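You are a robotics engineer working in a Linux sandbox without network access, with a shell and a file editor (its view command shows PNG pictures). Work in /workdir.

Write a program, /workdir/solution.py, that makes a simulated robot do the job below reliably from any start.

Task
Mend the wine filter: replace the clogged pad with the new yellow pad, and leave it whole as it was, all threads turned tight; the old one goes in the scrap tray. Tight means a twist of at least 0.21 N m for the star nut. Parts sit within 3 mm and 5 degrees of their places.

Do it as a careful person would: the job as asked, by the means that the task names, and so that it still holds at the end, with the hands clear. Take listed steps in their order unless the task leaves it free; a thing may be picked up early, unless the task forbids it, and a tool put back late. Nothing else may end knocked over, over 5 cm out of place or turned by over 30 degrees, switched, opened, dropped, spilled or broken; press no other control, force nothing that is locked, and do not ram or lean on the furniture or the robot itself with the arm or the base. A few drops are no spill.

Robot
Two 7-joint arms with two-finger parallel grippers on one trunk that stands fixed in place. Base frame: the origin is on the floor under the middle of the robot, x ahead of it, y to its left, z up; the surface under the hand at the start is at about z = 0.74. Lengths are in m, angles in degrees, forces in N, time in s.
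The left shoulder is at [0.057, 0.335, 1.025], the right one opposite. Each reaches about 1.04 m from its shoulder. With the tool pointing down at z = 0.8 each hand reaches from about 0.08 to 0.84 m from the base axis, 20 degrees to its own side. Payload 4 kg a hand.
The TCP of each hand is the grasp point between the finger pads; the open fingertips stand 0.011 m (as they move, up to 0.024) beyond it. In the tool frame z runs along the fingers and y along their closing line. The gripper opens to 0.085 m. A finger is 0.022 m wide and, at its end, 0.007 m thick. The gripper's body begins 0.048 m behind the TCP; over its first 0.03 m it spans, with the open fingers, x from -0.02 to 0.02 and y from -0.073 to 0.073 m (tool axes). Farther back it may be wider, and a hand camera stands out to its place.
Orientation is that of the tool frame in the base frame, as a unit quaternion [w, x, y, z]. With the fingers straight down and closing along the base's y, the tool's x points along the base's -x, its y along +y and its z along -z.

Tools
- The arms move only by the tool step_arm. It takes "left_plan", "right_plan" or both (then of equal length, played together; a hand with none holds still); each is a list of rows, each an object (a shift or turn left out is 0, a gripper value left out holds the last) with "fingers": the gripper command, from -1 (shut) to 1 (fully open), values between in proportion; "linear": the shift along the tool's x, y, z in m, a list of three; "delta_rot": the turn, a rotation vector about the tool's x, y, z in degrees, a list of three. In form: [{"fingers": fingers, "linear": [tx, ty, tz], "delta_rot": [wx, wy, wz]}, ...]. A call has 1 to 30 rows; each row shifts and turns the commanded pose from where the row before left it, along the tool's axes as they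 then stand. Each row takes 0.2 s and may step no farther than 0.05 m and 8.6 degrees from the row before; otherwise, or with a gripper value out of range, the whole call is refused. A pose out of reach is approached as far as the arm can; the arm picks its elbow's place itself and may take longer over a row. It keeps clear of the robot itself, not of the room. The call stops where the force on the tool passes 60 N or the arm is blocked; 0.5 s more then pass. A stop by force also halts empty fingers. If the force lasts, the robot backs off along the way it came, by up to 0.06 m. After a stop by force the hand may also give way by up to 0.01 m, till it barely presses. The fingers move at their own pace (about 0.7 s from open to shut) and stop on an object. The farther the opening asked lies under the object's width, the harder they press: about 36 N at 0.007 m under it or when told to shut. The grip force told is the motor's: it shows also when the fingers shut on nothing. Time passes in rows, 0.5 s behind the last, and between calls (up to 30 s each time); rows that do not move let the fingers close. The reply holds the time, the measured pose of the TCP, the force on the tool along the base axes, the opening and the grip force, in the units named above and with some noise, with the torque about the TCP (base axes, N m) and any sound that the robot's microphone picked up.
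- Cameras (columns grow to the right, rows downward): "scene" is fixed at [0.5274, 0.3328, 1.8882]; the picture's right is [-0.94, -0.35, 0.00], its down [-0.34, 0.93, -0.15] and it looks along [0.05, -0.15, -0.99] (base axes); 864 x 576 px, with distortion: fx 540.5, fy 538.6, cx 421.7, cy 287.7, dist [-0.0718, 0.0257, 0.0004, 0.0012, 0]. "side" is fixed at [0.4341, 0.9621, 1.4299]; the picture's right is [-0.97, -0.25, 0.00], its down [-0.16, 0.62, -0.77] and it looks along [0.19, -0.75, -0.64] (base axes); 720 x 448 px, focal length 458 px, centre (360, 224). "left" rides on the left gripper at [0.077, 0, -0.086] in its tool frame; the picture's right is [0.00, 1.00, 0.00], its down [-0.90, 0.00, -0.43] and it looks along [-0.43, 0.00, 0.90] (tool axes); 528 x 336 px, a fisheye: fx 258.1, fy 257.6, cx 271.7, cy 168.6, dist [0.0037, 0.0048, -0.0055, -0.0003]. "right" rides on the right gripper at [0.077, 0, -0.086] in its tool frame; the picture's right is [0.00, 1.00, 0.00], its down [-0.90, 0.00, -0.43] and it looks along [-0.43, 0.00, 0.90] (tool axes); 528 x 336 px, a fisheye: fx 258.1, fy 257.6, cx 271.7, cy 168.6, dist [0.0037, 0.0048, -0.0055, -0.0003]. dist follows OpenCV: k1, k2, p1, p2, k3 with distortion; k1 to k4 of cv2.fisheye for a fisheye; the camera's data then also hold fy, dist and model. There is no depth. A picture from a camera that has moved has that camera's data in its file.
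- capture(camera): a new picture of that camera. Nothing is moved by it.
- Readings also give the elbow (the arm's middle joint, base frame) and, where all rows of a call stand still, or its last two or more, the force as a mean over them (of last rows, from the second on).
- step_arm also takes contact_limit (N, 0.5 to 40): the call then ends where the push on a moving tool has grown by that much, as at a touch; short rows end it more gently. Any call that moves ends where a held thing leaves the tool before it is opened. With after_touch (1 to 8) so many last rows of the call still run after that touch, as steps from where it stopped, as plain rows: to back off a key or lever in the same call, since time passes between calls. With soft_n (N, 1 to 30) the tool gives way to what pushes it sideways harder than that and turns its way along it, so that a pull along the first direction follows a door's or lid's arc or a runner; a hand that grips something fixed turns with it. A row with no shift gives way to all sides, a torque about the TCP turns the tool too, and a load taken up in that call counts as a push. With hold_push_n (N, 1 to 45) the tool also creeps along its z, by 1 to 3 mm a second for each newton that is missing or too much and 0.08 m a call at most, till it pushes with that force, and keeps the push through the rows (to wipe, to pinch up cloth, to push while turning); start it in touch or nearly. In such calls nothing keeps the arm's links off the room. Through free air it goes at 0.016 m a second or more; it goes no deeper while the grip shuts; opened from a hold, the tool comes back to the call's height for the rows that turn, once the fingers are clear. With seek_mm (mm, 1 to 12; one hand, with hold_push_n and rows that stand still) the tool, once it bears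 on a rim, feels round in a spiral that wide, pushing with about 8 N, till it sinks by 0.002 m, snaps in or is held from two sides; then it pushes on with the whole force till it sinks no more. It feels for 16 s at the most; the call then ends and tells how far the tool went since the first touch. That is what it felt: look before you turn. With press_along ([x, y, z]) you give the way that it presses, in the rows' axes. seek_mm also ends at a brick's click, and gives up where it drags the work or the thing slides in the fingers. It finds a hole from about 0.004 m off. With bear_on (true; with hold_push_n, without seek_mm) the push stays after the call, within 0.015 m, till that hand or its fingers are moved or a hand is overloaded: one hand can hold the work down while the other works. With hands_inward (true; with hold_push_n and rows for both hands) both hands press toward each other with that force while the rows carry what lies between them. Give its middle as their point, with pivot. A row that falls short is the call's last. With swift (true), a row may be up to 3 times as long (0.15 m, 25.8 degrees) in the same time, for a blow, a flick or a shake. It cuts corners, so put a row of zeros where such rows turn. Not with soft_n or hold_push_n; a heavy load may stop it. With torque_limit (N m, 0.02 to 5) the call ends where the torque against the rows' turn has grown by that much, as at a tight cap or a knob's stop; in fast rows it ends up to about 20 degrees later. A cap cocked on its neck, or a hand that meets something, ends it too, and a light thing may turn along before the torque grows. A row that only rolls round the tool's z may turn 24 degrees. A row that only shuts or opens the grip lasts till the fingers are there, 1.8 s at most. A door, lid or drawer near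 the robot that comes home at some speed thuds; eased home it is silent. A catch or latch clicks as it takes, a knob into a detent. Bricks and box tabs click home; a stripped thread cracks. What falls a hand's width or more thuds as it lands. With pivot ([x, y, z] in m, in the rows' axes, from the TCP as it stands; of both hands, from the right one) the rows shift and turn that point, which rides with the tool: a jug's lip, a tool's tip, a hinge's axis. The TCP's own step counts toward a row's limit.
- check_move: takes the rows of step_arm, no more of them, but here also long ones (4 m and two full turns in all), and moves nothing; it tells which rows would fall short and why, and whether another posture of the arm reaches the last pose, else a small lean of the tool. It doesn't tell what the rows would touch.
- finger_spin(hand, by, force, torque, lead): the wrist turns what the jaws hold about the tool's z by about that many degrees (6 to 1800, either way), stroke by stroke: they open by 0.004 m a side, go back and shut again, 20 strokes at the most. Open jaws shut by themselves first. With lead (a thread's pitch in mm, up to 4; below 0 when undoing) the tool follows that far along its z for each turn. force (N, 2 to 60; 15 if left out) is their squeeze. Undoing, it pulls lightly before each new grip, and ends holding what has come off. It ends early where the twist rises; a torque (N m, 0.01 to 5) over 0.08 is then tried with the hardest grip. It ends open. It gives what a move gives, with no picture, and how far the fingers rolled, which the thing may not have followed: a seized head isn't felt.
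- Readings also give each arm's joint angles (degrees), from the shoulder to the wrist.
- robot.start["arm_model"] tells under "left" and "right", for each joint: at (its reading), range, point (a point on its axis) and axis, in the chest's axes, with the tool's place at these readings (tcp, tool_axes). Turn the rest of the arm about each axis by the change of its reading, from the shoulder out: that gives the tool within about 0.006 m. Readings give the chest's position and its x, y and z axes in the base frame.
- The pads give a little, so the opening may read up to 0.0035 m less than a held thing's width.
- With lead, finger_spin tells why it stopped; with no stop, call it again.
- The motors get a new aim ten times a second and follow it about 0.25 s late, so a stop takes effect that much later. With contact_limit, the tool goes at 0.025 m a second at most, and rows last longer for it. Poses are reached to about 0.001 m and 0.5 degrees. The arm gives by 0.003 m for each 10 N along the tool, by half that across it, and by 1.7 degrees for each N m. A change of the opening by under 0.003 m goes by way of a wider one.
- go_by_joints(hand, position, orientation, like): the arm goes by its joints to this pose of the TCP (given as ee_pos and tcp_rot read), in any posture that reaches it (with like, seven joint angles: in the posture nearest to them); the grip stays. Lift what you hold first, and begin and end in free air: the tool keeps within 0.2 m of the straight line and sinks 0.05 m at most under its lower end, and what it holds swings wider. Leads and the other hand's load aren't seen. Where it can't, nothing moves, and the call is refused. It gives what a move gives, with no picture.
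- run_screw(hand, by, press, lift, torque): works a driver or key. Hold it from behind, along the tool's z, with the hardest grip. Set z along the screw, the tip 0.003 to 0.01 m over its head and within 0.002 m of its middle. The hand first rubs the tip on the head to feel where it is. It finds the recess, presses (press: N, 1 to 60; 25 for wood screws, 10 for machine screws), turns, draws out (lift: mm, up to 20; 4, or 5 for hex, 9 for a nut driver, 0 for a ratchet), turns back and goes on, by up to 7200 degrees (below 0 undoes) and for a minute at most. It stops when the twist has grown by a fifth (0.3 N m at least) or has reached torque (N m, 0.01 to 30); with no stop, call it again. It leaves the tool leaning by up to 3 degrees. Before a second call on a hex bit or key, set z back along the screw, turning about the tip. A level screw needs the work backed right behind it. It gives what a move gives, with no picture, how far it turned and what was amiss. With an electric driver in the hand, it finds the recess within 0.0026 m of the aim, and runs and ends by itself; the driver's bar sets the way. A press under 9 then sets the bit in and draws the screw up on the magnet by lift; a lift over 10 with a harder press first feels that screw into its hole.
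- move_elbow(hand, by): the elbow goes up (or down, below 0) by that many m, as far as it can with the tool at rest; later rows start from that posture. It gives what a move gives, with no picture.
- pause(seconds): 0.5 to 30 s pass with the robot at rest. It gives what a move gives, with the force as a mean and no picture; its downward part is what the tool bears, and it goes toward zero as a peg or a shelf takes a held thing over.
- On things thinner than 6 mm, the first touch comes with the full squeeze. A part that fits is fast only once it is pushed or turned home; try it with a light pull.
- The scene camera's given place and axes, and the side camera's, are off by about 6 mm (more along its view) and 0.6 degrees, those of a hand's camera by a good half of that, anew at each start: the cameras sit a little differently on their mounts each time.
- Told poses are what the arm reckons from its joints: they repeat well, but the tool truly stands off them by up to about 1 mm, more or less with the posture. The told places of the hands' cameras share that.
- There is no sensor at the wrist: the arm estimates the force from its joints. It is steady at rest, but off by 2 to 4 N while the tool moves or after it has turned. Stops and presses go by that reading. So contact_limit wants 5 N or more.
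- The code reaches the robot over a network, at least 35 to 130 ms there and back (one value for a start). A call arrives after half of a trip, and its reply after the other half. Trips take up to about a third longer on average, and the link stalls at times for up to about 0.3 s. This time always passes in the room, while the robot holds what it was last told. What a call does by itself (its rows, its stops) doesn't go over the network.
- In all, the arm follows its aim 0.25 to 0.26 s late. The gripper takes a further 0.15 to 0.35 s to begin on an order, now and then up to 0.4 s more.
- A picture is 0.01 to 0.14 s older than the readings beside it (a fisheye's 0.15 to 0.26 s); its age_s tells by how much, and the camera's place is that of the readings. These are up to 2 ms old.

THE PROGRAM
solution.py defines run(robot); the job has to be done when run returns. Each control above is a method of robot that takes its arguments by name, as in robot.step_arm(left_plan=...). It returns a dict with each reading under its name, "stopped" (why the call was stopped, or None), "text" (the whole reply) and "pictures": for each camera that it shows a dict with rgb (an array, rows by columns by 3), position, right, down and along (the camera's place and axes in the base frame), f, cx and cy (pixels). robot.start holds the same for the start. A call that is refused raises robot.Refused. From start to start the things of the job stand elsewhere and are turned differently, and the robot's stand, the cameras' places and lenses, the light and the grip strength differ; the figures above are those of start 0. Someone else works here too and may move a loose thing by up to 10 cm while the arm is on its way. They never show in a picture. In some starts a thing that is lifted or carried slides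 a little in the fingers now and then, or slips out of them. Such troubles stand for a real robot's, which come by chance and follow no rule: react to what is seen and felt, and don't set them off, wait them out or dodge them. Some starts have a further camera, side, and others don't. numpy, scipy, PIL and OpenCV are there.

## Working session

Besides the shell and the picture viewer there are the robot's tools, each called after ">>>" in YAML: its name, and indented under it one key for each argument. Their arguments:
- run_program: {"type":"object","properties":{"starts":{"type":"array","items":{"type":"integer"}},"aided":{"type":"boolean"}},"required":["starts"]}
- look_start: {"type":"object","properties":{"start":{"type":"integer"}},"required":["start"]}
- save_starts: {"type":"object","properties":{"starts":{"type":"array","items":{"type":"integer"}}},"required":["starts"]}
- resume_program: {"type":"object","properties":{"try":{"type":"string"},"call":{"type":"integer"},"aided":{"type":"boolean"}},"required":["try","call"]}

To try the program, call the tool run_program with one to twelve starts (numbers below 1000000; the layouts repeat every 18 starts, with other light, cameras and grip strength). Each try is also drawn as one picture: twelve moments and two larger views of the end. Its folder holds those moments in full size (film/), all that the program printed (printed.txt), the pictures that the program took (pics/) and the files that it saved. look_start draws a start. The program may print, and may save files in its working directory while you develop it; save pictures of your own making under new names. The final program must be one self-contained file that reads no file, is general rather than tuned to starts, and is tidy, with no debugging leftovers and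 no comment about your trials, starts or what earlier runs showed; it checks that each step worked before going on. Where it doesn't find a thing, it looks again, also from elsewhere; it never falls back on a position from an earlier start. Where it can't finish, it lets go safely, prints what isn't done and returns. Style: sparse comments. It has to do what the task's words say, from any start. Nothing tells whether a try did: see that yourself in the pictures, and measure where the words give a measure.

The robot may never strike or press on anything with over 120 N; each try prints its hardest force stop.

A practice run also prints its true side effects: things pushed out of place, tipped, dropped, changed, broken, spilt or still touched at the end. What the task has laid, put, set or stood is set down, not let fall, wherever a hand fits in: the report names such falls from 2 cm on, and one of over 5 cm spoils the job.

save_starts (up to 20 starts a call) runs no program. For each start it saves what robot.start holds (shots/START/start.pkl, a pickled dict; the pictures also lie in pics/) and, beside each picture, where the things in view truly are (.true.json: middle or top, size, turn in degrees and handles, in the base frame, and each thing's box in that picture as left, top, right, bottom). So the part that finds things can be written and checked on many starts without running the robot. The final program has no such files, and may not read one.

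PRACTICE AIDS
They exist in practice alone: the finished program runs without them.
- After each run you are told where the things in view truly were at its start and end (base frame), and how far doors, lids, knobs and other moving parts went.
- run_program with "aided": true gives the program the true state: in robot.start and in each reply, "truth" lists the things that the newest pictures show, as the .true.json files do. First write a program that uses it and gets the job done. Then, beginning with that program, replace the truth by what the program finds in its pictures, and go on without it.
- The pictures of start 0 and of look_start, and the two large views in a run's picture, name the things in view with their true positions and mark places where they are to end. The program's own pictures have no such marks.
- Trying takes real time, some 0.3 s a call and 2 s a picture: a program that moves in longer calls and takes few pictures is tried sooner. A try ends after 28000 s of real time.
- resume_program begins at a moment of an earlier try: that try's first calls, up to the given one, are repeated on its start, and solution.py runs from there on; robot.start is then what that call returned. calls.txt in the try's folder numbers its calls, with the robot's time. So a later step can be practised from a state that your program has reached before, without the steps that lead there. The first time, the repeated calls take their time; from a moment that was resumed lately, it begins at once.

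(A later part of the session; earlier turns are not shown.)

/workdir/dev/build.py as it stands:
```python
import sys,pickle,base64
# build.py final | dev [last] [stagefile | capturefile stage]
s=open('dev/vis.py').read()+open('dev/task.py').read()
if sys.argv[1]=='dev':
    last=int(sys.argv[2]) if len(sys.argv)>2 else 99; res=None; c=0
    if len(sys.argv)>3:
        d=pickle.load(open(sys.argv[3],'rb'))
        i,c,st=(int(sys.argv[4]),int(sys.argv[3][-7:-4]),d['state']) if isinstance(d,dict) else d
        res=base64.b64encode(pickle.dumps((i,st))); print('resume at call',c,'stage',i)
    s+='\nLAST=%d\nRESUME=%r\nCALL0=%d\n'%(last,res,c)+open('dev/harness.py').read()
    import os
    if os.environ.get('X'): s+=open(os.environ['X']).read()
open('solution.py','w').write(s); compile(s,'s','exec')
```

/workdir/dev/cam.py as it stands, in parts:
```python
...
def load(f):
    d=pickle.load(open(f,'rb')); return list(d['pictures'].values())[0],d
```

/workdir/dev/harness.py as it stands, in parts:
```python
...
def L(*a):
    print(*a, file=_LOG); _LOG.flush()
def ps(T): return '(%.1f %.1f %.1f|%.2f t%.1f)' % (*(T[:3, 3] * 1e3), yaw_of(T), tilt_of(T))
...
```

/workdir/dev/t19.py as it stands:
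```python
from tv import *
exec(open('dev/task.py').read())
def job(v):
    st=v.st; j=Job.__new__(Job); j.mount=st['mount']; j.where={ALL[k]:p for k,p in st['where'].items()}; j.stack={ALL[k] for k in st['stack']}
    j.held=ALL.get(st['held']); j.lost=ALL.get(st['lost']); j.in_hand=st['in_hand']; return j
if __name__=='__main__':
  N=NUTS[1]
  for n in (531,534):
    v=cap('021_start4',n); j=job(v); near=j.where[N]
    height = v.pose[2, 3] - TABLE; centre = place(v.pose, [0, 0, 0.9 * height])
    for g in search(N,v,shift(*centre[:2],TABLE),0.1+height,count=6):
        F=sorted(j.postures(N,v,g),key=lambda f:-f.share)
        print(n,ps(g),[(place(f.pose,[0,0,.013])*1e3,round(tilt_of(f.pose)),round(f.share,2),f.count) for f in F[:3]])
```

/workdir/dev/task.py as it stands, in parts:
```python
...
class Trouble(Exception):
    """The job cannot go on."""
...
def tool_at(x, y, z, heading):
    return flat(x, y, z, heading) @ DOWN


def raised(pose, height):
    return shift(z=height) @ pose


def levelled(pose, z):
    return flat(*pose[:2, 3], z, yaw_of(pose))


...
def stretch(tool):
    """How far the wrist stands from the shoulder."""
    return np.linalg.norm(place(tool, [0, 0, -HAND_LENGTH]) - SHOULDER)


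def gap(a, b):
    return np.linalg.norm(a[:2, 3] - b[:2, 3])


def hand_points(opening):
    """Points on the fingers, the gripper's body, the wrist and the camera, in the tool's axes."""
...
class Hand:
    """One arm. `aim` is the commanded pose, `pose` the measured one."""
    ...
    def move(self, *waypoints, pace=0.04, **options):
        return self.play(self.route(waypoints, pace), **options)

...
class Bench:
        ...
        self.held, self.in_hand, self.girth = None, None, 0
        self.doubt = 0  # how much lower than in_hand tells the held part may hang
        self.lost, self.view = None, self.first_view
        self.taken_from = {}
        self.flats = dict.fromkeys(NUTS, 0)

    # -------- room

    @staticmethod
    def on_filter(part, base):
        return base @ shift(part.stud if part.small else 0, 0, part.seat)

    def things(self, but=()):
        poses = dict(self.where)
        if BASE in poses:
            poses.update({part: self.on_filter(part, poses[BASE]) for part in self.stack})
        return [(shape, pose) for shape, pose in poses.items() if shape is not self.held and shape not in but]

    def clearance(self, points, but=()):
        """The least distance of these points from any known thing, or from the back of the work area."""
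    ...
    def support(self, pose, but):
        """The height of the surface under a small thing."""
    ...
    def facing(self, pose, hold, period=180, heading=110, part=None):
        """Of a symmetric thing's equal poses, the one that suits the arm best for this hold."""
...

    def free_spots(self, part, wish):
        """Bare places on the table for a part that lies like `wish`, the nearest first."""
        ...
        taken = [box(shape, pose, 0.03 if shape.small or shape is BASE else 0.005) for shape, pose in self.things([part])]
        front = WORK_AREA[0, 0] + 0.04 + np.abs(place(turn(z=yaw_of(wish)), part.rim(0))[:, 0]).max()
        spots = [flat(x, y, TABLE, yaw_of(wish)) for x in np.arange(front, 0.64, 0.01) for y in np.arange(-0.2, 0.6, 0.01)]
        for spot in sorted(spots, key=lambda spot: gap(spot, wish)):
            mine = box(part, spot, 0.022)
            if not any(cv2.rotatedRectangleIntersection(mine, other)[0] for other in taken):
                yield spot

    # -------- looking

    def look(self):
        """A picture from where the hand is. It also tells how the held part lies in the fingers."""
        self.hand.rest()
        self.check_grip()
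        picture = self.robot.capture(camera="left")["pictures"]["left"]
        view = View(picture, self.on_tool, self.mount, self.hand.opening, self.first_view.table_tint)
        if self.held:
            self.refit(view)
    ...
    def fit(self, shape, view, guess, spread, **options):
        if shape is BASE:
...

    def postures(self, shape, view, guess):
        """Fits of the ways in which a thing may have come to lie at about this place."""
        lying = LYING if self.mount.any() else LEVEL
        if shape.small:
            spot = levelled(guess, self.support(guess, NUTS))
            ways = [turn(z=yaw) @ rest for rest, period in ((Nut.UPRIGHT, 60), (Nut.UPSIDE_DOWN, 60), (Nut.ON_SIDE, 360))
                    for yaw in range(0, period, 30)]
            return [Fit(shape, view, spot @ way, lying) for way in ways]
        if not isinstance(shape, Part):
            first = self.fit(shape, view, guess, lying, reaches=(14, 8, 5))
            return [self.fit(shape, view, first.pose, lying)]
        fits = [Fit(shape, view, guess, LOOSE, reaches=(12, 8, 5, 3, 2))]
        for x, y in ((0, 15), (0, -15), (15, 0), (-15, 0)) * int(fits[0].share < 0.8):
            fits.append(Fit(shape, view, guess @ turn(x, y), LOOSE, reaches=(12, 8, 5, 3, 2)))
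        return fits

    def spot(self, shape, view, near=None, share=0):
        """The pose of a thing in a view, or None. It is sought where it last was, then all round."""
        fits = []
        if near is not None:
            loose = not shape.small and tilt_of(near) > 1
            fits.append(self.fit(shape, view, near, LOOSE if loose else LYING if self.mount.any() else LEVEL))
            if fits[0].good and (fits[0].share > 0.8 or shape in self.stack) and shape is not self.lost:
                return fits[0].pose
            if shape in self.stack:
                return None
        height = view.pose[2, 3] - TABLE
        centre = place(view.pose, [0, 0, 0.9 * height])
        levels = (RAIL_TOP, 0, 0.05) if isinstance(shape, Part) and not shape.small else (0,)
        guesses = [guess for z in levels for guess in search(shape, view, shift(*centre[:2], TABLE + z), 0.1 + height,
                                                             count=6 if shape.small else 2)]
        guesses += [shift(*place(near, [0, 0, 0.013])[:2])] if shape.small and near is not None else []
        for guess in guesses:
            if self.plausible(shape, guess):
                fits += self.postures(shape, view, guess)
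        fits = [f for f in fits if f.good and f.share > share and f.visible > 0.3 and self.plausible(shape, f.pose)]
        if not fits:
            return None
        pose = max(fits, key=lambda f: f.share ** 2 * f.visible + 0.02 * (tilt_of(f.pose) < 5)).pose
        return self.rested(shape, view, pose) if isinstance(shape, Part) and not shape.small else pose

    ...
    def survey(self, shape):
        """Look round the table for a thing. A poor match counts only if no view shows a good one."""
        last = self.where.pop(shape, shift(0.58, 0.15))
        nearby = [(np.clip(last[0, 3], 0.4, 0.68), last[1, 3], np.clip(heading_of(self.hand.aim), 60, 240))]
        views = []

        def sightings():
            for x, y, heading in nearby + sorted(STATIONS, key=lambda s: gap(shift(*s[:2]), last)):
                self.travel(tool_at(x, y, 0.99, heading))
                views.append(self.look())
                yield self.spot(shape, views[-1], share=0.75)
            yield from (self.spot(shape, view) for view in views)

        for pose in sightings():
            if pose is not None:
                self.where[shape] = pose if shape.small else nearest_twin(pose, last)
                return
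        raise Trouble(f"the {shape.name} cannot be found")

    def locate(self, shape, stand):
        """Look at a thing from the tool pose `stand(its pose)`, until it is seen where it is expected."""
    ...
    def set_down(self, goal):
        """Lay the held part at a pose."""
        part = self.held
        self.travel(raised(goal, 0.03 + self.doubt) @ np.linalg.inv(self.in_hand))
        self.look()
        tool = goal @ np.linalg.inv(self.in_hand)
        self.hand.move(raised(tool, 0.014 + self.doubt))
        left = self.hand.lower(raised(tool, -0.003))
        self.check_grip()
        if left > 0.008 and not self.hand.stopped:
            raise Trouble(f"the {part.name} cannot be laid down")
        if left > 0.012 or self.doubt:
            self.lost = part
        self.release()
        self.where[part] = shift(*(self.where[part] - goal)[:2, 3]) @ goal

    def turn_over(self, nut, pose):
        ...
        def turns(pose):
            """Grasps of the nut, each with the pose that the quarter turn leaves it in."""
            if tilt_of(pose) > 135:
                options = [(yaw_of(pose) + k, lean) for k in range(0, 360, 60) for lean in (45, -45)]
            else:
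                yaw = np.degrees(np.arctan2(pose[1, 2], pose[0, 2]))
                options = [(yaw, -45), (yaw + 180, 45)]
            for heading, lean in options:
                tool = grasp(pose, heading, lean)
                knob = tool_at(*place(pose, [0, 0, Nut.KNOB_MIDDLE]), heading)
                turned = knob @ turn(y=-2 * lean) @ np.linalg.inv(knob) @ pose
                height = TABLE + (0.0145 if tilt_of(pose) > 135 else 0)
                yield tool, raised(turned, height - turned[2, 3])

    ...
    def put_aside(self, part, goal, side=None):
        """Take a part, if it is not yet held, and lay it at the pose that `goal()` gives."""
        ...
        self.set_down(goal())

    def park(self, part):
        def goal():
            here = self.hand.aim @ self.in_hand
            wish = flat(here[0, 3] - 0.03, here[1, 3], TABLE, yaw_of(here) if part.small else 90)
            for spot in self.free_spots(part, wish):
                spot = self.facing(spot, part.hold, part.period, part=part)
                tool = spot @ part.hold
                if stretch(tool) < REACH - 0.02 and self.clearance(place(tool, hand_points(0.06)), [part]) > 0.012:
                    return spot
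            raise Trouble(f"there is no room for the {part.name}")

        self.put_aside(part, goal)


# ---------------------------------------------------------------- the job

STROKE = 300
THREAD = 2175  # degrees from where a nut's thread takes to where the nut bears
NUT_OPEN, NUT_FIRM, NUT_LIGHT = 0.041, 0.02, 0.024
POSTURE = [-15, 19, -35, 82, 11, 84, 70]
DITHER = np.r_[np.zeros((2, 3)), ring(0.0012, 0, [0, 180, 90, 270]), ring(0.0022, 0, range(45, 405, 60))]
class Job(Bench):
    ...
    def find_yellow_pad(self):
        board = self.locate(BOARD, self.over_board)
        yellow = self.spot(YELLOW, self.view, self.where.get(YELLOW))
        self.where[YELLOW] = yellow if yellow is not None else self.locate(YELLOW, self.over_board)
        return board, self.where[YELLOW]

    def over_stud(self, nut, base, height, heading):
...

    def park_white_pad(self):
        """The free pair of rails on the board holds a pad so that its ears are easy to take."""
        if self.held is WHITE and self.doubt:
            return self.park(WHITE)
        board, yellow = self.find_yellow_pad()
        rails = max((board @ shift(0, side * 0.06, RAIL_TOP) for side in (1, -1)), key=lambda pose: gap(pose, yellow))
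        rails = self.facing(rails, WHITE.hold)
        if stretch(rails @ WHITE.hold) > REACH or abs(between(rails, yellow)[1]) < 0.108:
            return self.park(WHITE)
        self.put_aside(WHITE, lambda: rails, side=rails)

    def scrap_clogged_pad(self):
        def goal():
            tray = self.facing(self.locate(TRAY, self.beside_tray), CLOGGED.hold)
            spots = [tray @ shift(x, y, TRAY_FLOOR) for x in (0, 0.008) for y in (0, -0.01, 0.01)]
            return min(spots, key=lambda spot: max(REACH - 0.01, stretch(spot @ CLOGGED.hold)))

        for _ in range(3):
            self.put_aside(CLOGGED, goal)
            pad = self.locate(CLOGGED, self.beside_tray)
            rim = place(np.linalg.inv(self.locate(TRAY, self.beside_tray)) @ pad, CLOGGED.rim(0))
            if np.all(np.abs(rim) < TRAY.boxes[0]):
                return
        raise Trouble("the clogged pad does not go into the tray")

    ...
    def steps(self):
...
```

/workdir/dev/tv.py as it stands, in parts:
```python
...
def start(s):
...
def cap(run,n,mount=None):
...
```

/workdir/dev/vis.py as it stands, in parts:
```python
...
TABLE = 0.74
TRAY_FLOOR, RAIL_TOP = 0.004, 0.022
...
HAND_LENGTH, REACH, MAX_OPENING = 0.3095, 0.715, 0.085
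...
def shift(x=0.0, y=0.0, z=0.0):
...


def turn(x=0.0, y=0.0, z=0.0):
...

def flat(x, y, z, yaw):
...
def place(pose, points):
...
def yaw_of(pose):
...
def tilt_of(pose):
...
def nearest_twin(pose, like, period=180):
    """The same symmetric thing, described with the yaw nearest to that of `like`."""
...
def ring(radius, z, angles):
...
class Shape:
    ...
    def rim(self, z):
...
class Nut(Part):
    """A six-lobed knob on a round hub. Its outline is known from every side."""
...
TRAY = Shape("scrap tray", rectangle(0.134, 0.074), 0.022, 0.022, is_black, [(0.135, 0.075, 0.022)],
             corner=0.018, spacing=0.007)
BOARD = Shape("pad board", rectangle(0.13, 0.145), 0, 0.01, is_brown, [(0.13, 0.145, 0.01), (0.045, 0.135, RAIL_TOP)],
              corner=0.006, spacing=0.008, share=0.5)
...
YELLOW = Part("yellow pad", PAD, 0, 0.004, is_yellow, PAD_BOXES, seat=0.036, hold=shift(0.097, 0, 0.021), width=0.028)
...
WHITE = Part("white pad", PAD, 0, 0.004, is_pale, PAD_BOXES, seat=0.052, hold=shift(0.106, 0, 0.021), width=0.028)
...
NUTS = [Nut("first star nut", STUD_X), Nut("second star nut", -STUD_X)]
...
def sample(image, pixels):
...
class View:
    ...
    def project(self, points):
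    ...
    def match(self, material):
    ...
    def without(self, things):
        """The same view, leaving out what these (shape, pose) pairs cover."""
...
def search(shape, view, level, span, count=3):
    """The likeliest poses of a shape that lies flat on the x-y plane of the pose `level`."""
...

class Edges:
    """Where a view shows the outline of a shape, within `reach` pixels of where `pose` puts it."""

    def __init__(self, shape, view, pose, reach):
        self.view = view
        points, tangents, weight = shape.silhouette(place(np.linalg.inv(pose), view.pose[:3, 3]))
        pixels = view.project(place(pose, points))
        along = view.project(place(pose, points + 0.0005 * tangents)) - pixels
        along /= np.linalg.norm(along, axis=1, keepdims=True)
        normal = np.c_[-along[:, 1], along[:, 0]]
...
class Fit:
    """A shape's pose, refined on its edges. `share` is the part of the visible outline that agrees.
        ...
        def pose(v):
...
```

```bash
cd /workdir && python3 - <<'E'
s=open('dev/vis.py').read()
def rep(a,b):
    global s
    assert s.count(a)==1,(s.count(a),a); s=s.replace(a,b)
rep('''class Edges:
''','''def centred(nut, view, guess):
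    """A guess, moved to the middle of the patch that a nut makes in a view however it lies."""
    disc = np.vstack([ring(r, 0.014, np.arange(0, 360, 0.12 / r)) for r in np.arange(0.002, 0.025, 0.002)])
    for _ in range(5):
        weight = sample(view.match(nut.material), view.project(place(guess, disc))) > 0.5
        guess = guess @ shift(*(weight @ disc[:, :2]) / (weight.sum() + 1))
    return guess


def bore_contrast(view, pose):
    """How much darker a nut's bore is than the hub round it, were the nut lying upside down at this pose."""
    def light(radius):
        return sample(view.colour[2], view.project(place(pose, ring(radius, 0, np.arange(0, 360, 30)))))

    return np.median(light(0.0065)) - np.median(light(0.0018))


class Edges:
''')
open('dev/vis.py','w').write(s)
s=open('dev/task.py').read()
rep('''            spot = levelled(guess, self.support(guess, NUTS))
            ways = [turn(z=yaw) @ rest for rest, period in ((Nut.UPRIGHT, 60), (Nut.UPSIDE_DOWN, 60), (Nut.ON_SIDE, 360))
                    for yaw in range(0, period, 30)]
            return [Fit(shape, view, spot @ way, lying) for way in ways]
''','''            spot = centred(shape, view, levelled(guess, self.support(guess, NUTS)))
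            upright, inverted, toppled = (
                [Fit(shape, view, spot @ turn(z=yaw) @ rest, lying, reaches=(9, 6, 4, 2)) for yaw in range(0, period, 30)]
                for rest, period in ((Nut.UPRIGHT, 60), (Nut.UPSIDE_DOWN, 60), (Nut.ON_SIDE, 360)))
            return toppled + ([fit for fit in inverted if bore_contrast(view, fit.pose) > 0.1] or upright)
''')
rep('''        fits = []
        if near is not None:
            loose''','''        fits = []
        if shape.small and TRAY in self.where:
            view = view.without([(TRAY, self.where[TRAY])])
        if near is not None:
            loose''')
open('dev/task.py','w').write(s)
E
cat > dev/t20.py <<'E'
from t19 import *
import glob,re
from multiprocessing import Pool
def one(a):
    run,n=a; v=cap(run,n); j=job(v); out=[]
    if j.held or not j.mount.any(): return out
    for N in NUTS:
        if N in j.stack or N not in j.where: continue
        T=[t for t in v.truth if t['name']=='star nut' and np.hypot(*(t['centre'][:2]-j.where[N][:2,3]))<0.1 and t['centre'][2]<0.76]
        if not T: continue
        t=T[0]; p=v.project(np.array([t['centre']]))[0]
        if not(30<p[1]<200 and 70<p[0]<470): continue
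        j.lost=N; t0=time.time(); pose=j.spot(N,v); j.lost=None
        inv=Fit(N,v,centred(N,v,flat(*t['centre'][:2],TABLE,t['yaw']))@Nut.UPSIDE_DOWN)
        d=np.linalg.norm(v.pose[:3,3]-t['centre'])
        if pose is None: out.append((run,n,t['tilt'],d,None,None,0,bore_contrast(v,inv.pose),time.time()-t0)); continue
        f=Fit(N,v,pose,reaches=(2,2))
        out.append((run,n,t['tilt'],d,round(tilt_of(pose)),np.linalg.norm(place(pose,[0,0,.013])[:2]-t['centre'][:2])*1e3,f.share,bore_contrast(v,inv.pose),time.time()-t0))
    return out
if __name__=='__main__':
    A=[]
    for r in sorted(glob.glob('runs/'+(sys.argv[1] if len(sys.argv)>1 else '02[01]')+'_start*')):
        run=r[5:]; L=open(r+'/log.txt').read().split('\n'); ns=set()
        for l in L:
            m=re.match(r'\s+#(\d+) capture',l)
            if m: n=int(m[1])
            if re.search('spot (first|second|scrap)',l) and n>30: ns.add(n)
        A+=[(run,n) for n in sorted(ns)]
    R=sum(Pool(8).map(one,A),[]); print(len(R))
    for r in R:
        if r[2]>5 or r[4] is None or abs(r[4]-r[2])>10 or r[5]>3 or r[6]<0.8 or r[7]>0.06: print(*['%.2f'%x if isinstance(x,float) else x for x in r])
    print('time',np.mean([r[-1] for r in R]))
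E
nproc; time OMP_NUM_THREADS=1 python3 dev/t20.py
```

```text
2
108
020_start13 205 0 0.39 180 8.60 0.87 0.113325536 3.49
020_start13 403 0 0.18 0 0.61 0.83 0.06361699 4.63
020_start2 202 0 0.41 0 2.33 1.00 0.0960598 4.36
020_start4 185 0 0.38 0 1.22 1.00 0.082511425 3.05
021_start34 212 0 0.40 0 3.10 1.00 0.0044618845 1.74
021_start4 448 0 0.18 0 1.27 0.76 0.06554127 4.63
021_start4 472 90 0.18 90 1.18 0.98 0.16061568 2.95
021_start4 491 90 0.18 90 1.61 0.89 -0.11063957 3.96
021_start4 511 180 0.18 180 1.87 1.00 1.3613243 3.96
021_start4 531 90 0.18 90 1.22 1.00 0.055486202 2.11
021_start4 534 90 0.18 90 1.79 0.97 0.0494287 2.19
time 3.0976143501423024
real	0m45.470s
user	1m25.828s
sys	0m3.055s
```

```bash
cd /workdir && python3 - <<'E'
import cv2,numpy as np,pickle
ims=[]
for s in (0,1,2,6,7,17):
    d=pickle.load(open(f'shots/{s}/start.pkl','rb')); p=d['pictures']['scene']
    R=np.column_stack([p['right'],p['down'],p['along']]); 
    x,y=np.meshgrid(np.arange(1.0,0.1,-0.003),np.arange(1.0,-0.8,-0.003),indexing='ij')
    P=(np.stack([x,y,np.full_like(x,0.74)],-1)-p['position'])@R
    u,v=P[...,0]/P[...,2],P[...,1]/P[...,2]; r=u*u+v*v; k=p.get('dist',[0,0]); f=1+k[0]*r+k[1]*r*r
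    im=cv2.remap(np.asarray(p['rgb'])[:,:,::-1].copy(),(p['f']*u*f+p['cx']).astype('f4'),(p.get('fy',p['f'])*v*f+p['cy']).astype('f4'),1)
    for yy in (0.8,0.6,0.4,0,-0.2,-0.4): c=int((1-yy)/0.003); cv2.line(im,(c,0),(c,299),(255,0,0),1); cv2.putText(im,str(yy),(c,12),0,.4,(255,0,0))
    for xx in (0.3,0.8): c=int((1-xx)/0.003); cv2.line(im,(0,c),(599,c),(255,0,0),1)
    ims.append(im)
cv2.imwrite('pics/m.png',np.vstack([np.hstack(ims[i:i+2]) for i in (0,2,4)]))
E
```

```text
(no output)
```

View /workdir/pics/m.png

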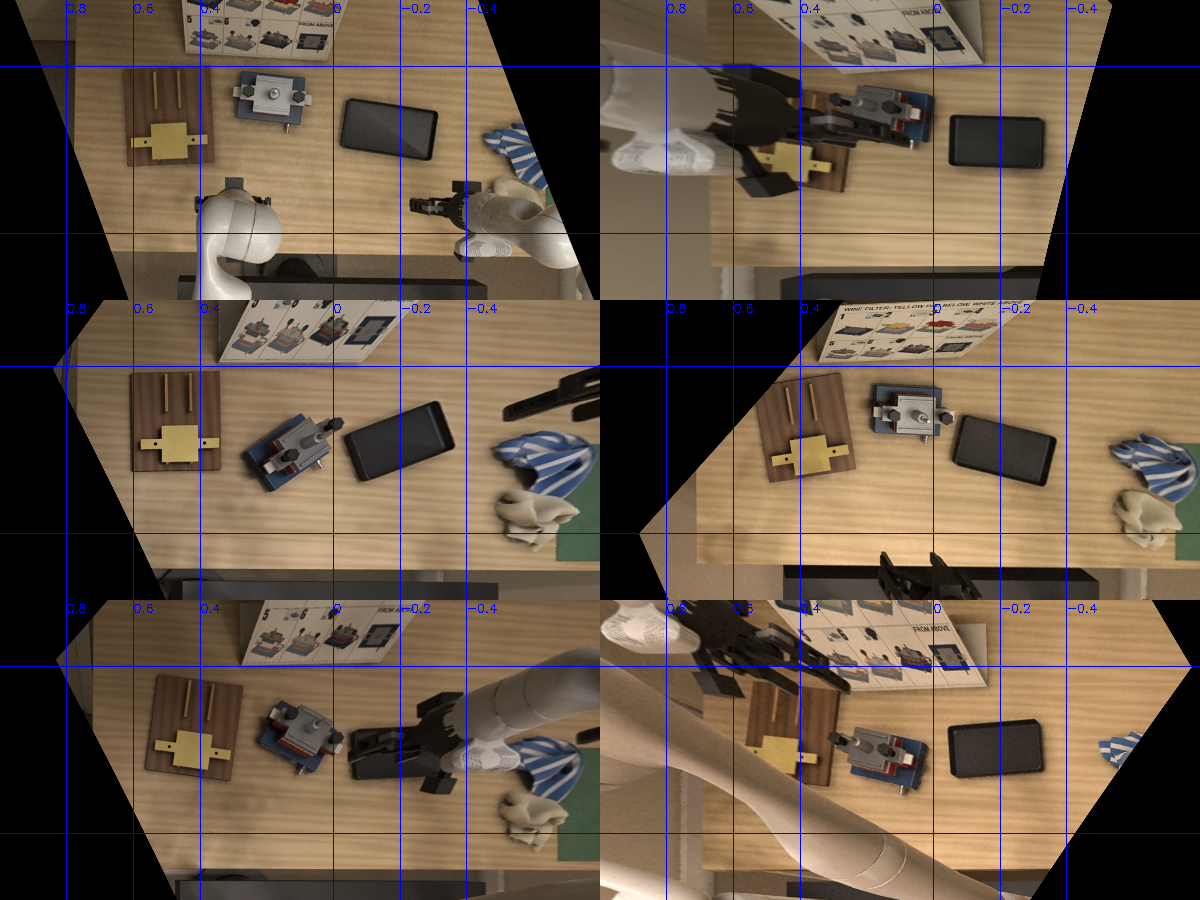

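```bash
cd /workdir && python3 - <<'E'
s=open('dev/task.py').read()
def rep(a,b):
    global s
    assert s.count(a)==1,(s.count(a),a); s=s.replace(a,b)
rep("options = [(yaw, -45), (yaw + 180, 45)]","options = [(yaw, 45), (yaw + 180, -45)]")
rep('''            if fits[0].good and (fits[0].share > 0.8 or shape in self.stack) and shape is not self.lost:
''','''            unmoved = shape.small and tilt_of(near) < 5 and gap(fits[0].pose, near) < 0.003
            if fits[0].good and (fits[0].share > 0.8 or unmoved or shape in self.stack) and shape is not self.lost:
''')
rep('''            if pose is None:
                self.survey(shape)
                continue
            self.where[shape] = nearest_twin(pose, expected) if not shape.small else pose
''','''            if pose is None:
                pose = self.survey(shape)
            self.where[shape] = nearest_twin(pose, expected) if not shape.small else pose
''')
rep('''nearest_twin(pose, last)
                return
''','''nearest_twin(pose, last)
                return self.where[shape]
''')
rep('''    @staticmethod
    def beside_tray(tray):
        return tool_at(tray[0, 3] - 0.05, tray[1, 3] + 0.27, TABLE + 0.24, 180)
''','''    def beside_tray(self, tray):
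        return tool_at(tray[0, 3] - 0.05, tray[1, 3] + (0.32 if self.held else 0.18), TABLE + 0.24, 180)
''')
rep('''        for _ in range(5):
            if part in self.stack:''','''        for _ in range(9 if part.small else 5):
            if part in self.stack:''')
rep('''        self.hand.move(raised(tool, 0.014 + self.doubt))
''','')
i=s.index("    def park(self, part):"); j=s.index("# ---------------------------------------------------------------- the job")
s=s[:i]+'''    def park(self, part):
        def on_table():
            here = self.hand.aim @ self.in_hand
            wish = flat(here[0, 3] - 0.03, here[1, 3], TABLE, yaw_of(here) if part.small else 90)
            for spot in self.free_spots(part, wish):
                spot = self.facing(spot, part.hold, part.period, part=part)
                tool = spot @ part.hold
                if stretch(tool) < REACH - 0.02 and self.clearance(place(tool, hand_points(0.06)), [part]) > 0.012:
                    yield spot

        def goal():
            choices = [on_table(), self.free_rails(part)]
            for spot in itertools.chain(*(choices if self.doubt else choices[::-1])):
                return spot
            raise Trouble(f"there is no room for the {part.name}")

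        self.put_aside(part, goal, side=next(self.free_rails(part), None))


'''+s[j:]
rep('''    # -------- looking
''','''    def free_rails(self, part):
        """The places on the board's rails for a clean pad, whose ears are easy to take there."""
        for side in (1, -1) if part in (WHITE, YELLOW) and BOARD in self.where else ():
            rails = self.facing(self.where[BOARD] @ shift(0, side * 0.06, RAIL_TOP), part.hold)
            if stretch(rails @ part.hold) < REACH and self.clearance(place(rails, part.rim(0)), [part, BOARD]) > 0.004:
                yield rails

    # -------- looking
''')
i=s.index("    def park_white_pad(self):"); j=s.index("    def scrap_clogged_pad")
s=s[:i]+'''    def park_white_pad(self):
        if not self.held:
            self.find_yellow_pad()
        self.park(WHITE)

'''+s[j:]
rep('''        board = self.locate(BOARD, self.over_board)
        yellow = self.spot(YELLOW, self.view, self.where.get(YELLOW))
        self.where[YELLOW] = yellow if yellow is not None else self.locate(YELLOW, self.over_board)
        return board, self.where[YELLOW]
''','''        self.locate(BOARD, self.over_board)
        pad = self.spot(YELLOW, self.view, self.where.get(YELLOW))
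        self.where[YELLOW] = pad if pad is not None else self.locate(YELLOW, self.over_board)
''')
open('dev/task.py','w').write(s)
E
cat > dev/x3.py <<'E'

import random
_play=Hand.play; _RNG=[]; _DROPS={}
def play(self, steps, opening=None, **options):
    f=sys._getframe(2).f_code.co_name
    if not _RNG: _RNG.append(random.Random(int(self.pose[0,3]*1e5)+int(time.time())))
    rng=_RNG[0]; part=self.side=='left' and JOB.held
    if part and f=='travel' and len(steps)>2 and _DROPS.get(part.name,0)<MAXD and rng.random()<PD.get(part.name,PD['']):
        _DROPS[part.name]=_DROPS.get(part.name,0)+1
        k=rng.randint(1,len(steps))
        if _play(self, steps[:k], opening, **options):
            L('!!! DROP',part.name,ps(self.pose@JOB.in_hand)); print('drop',part.name,ps(self.pose@JOB.in_hand))
            _play(self,[np.zeros(6)],self.opening+0.02); _play(self,[np.zeros(6)],0)
        return False
    return _play(self, steps, opening, **options)
Hand.play=play
MAXD=2; PD={'':0.14,'first star nut':0.35,'second star nut':0.35}
E
X=dev/x3.py python3 dev/build.py dev 99; grep -n "def survey" -A22 dev/task.py
```

```text
361:    def survey(self, shape):
362-        """Look round the table for a thing. A poor match counts only if no view shows a good one."""
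363-        last = self.where.pop(shape, shift(0.58, 0.15))
364-        nearby = [(np.clip(last[0, 3], 0.4, 0.68), last[1, 3], np.clip(heading_of(self.hand.aim), 60, 240))]
365-        views = []
366-
367-        def sightings():
368-            for x, y, heading in nearby + sorted(STATIONS, key=lambda s: gap(shift(*s[:2]), last)):
369-                self.travel(tool_at(x, y, 0.99, heading))
370-                views.append(self.look())
371-                yield self.spot(shape, views[-1], share=0.75)
372-            yield from (self.spot(shape, view) for view in views)
373-
374-        for pose in sightings():
375-            if pose is not None:
376-                self.where[shape] = pose if shape.small else nearest_twin(pose, last)
377-                return self.where[shape]
378-        raise Trouble(f"the {shape.name} cannot be found")
379-
380-    def locate(self, shape, stand):
381-        """Look at a thing from the tool pose `stand(its pose)`, until it is seen where it is expected."""
382-        if shape is self.lost:
383-            self.survey(shape)
```

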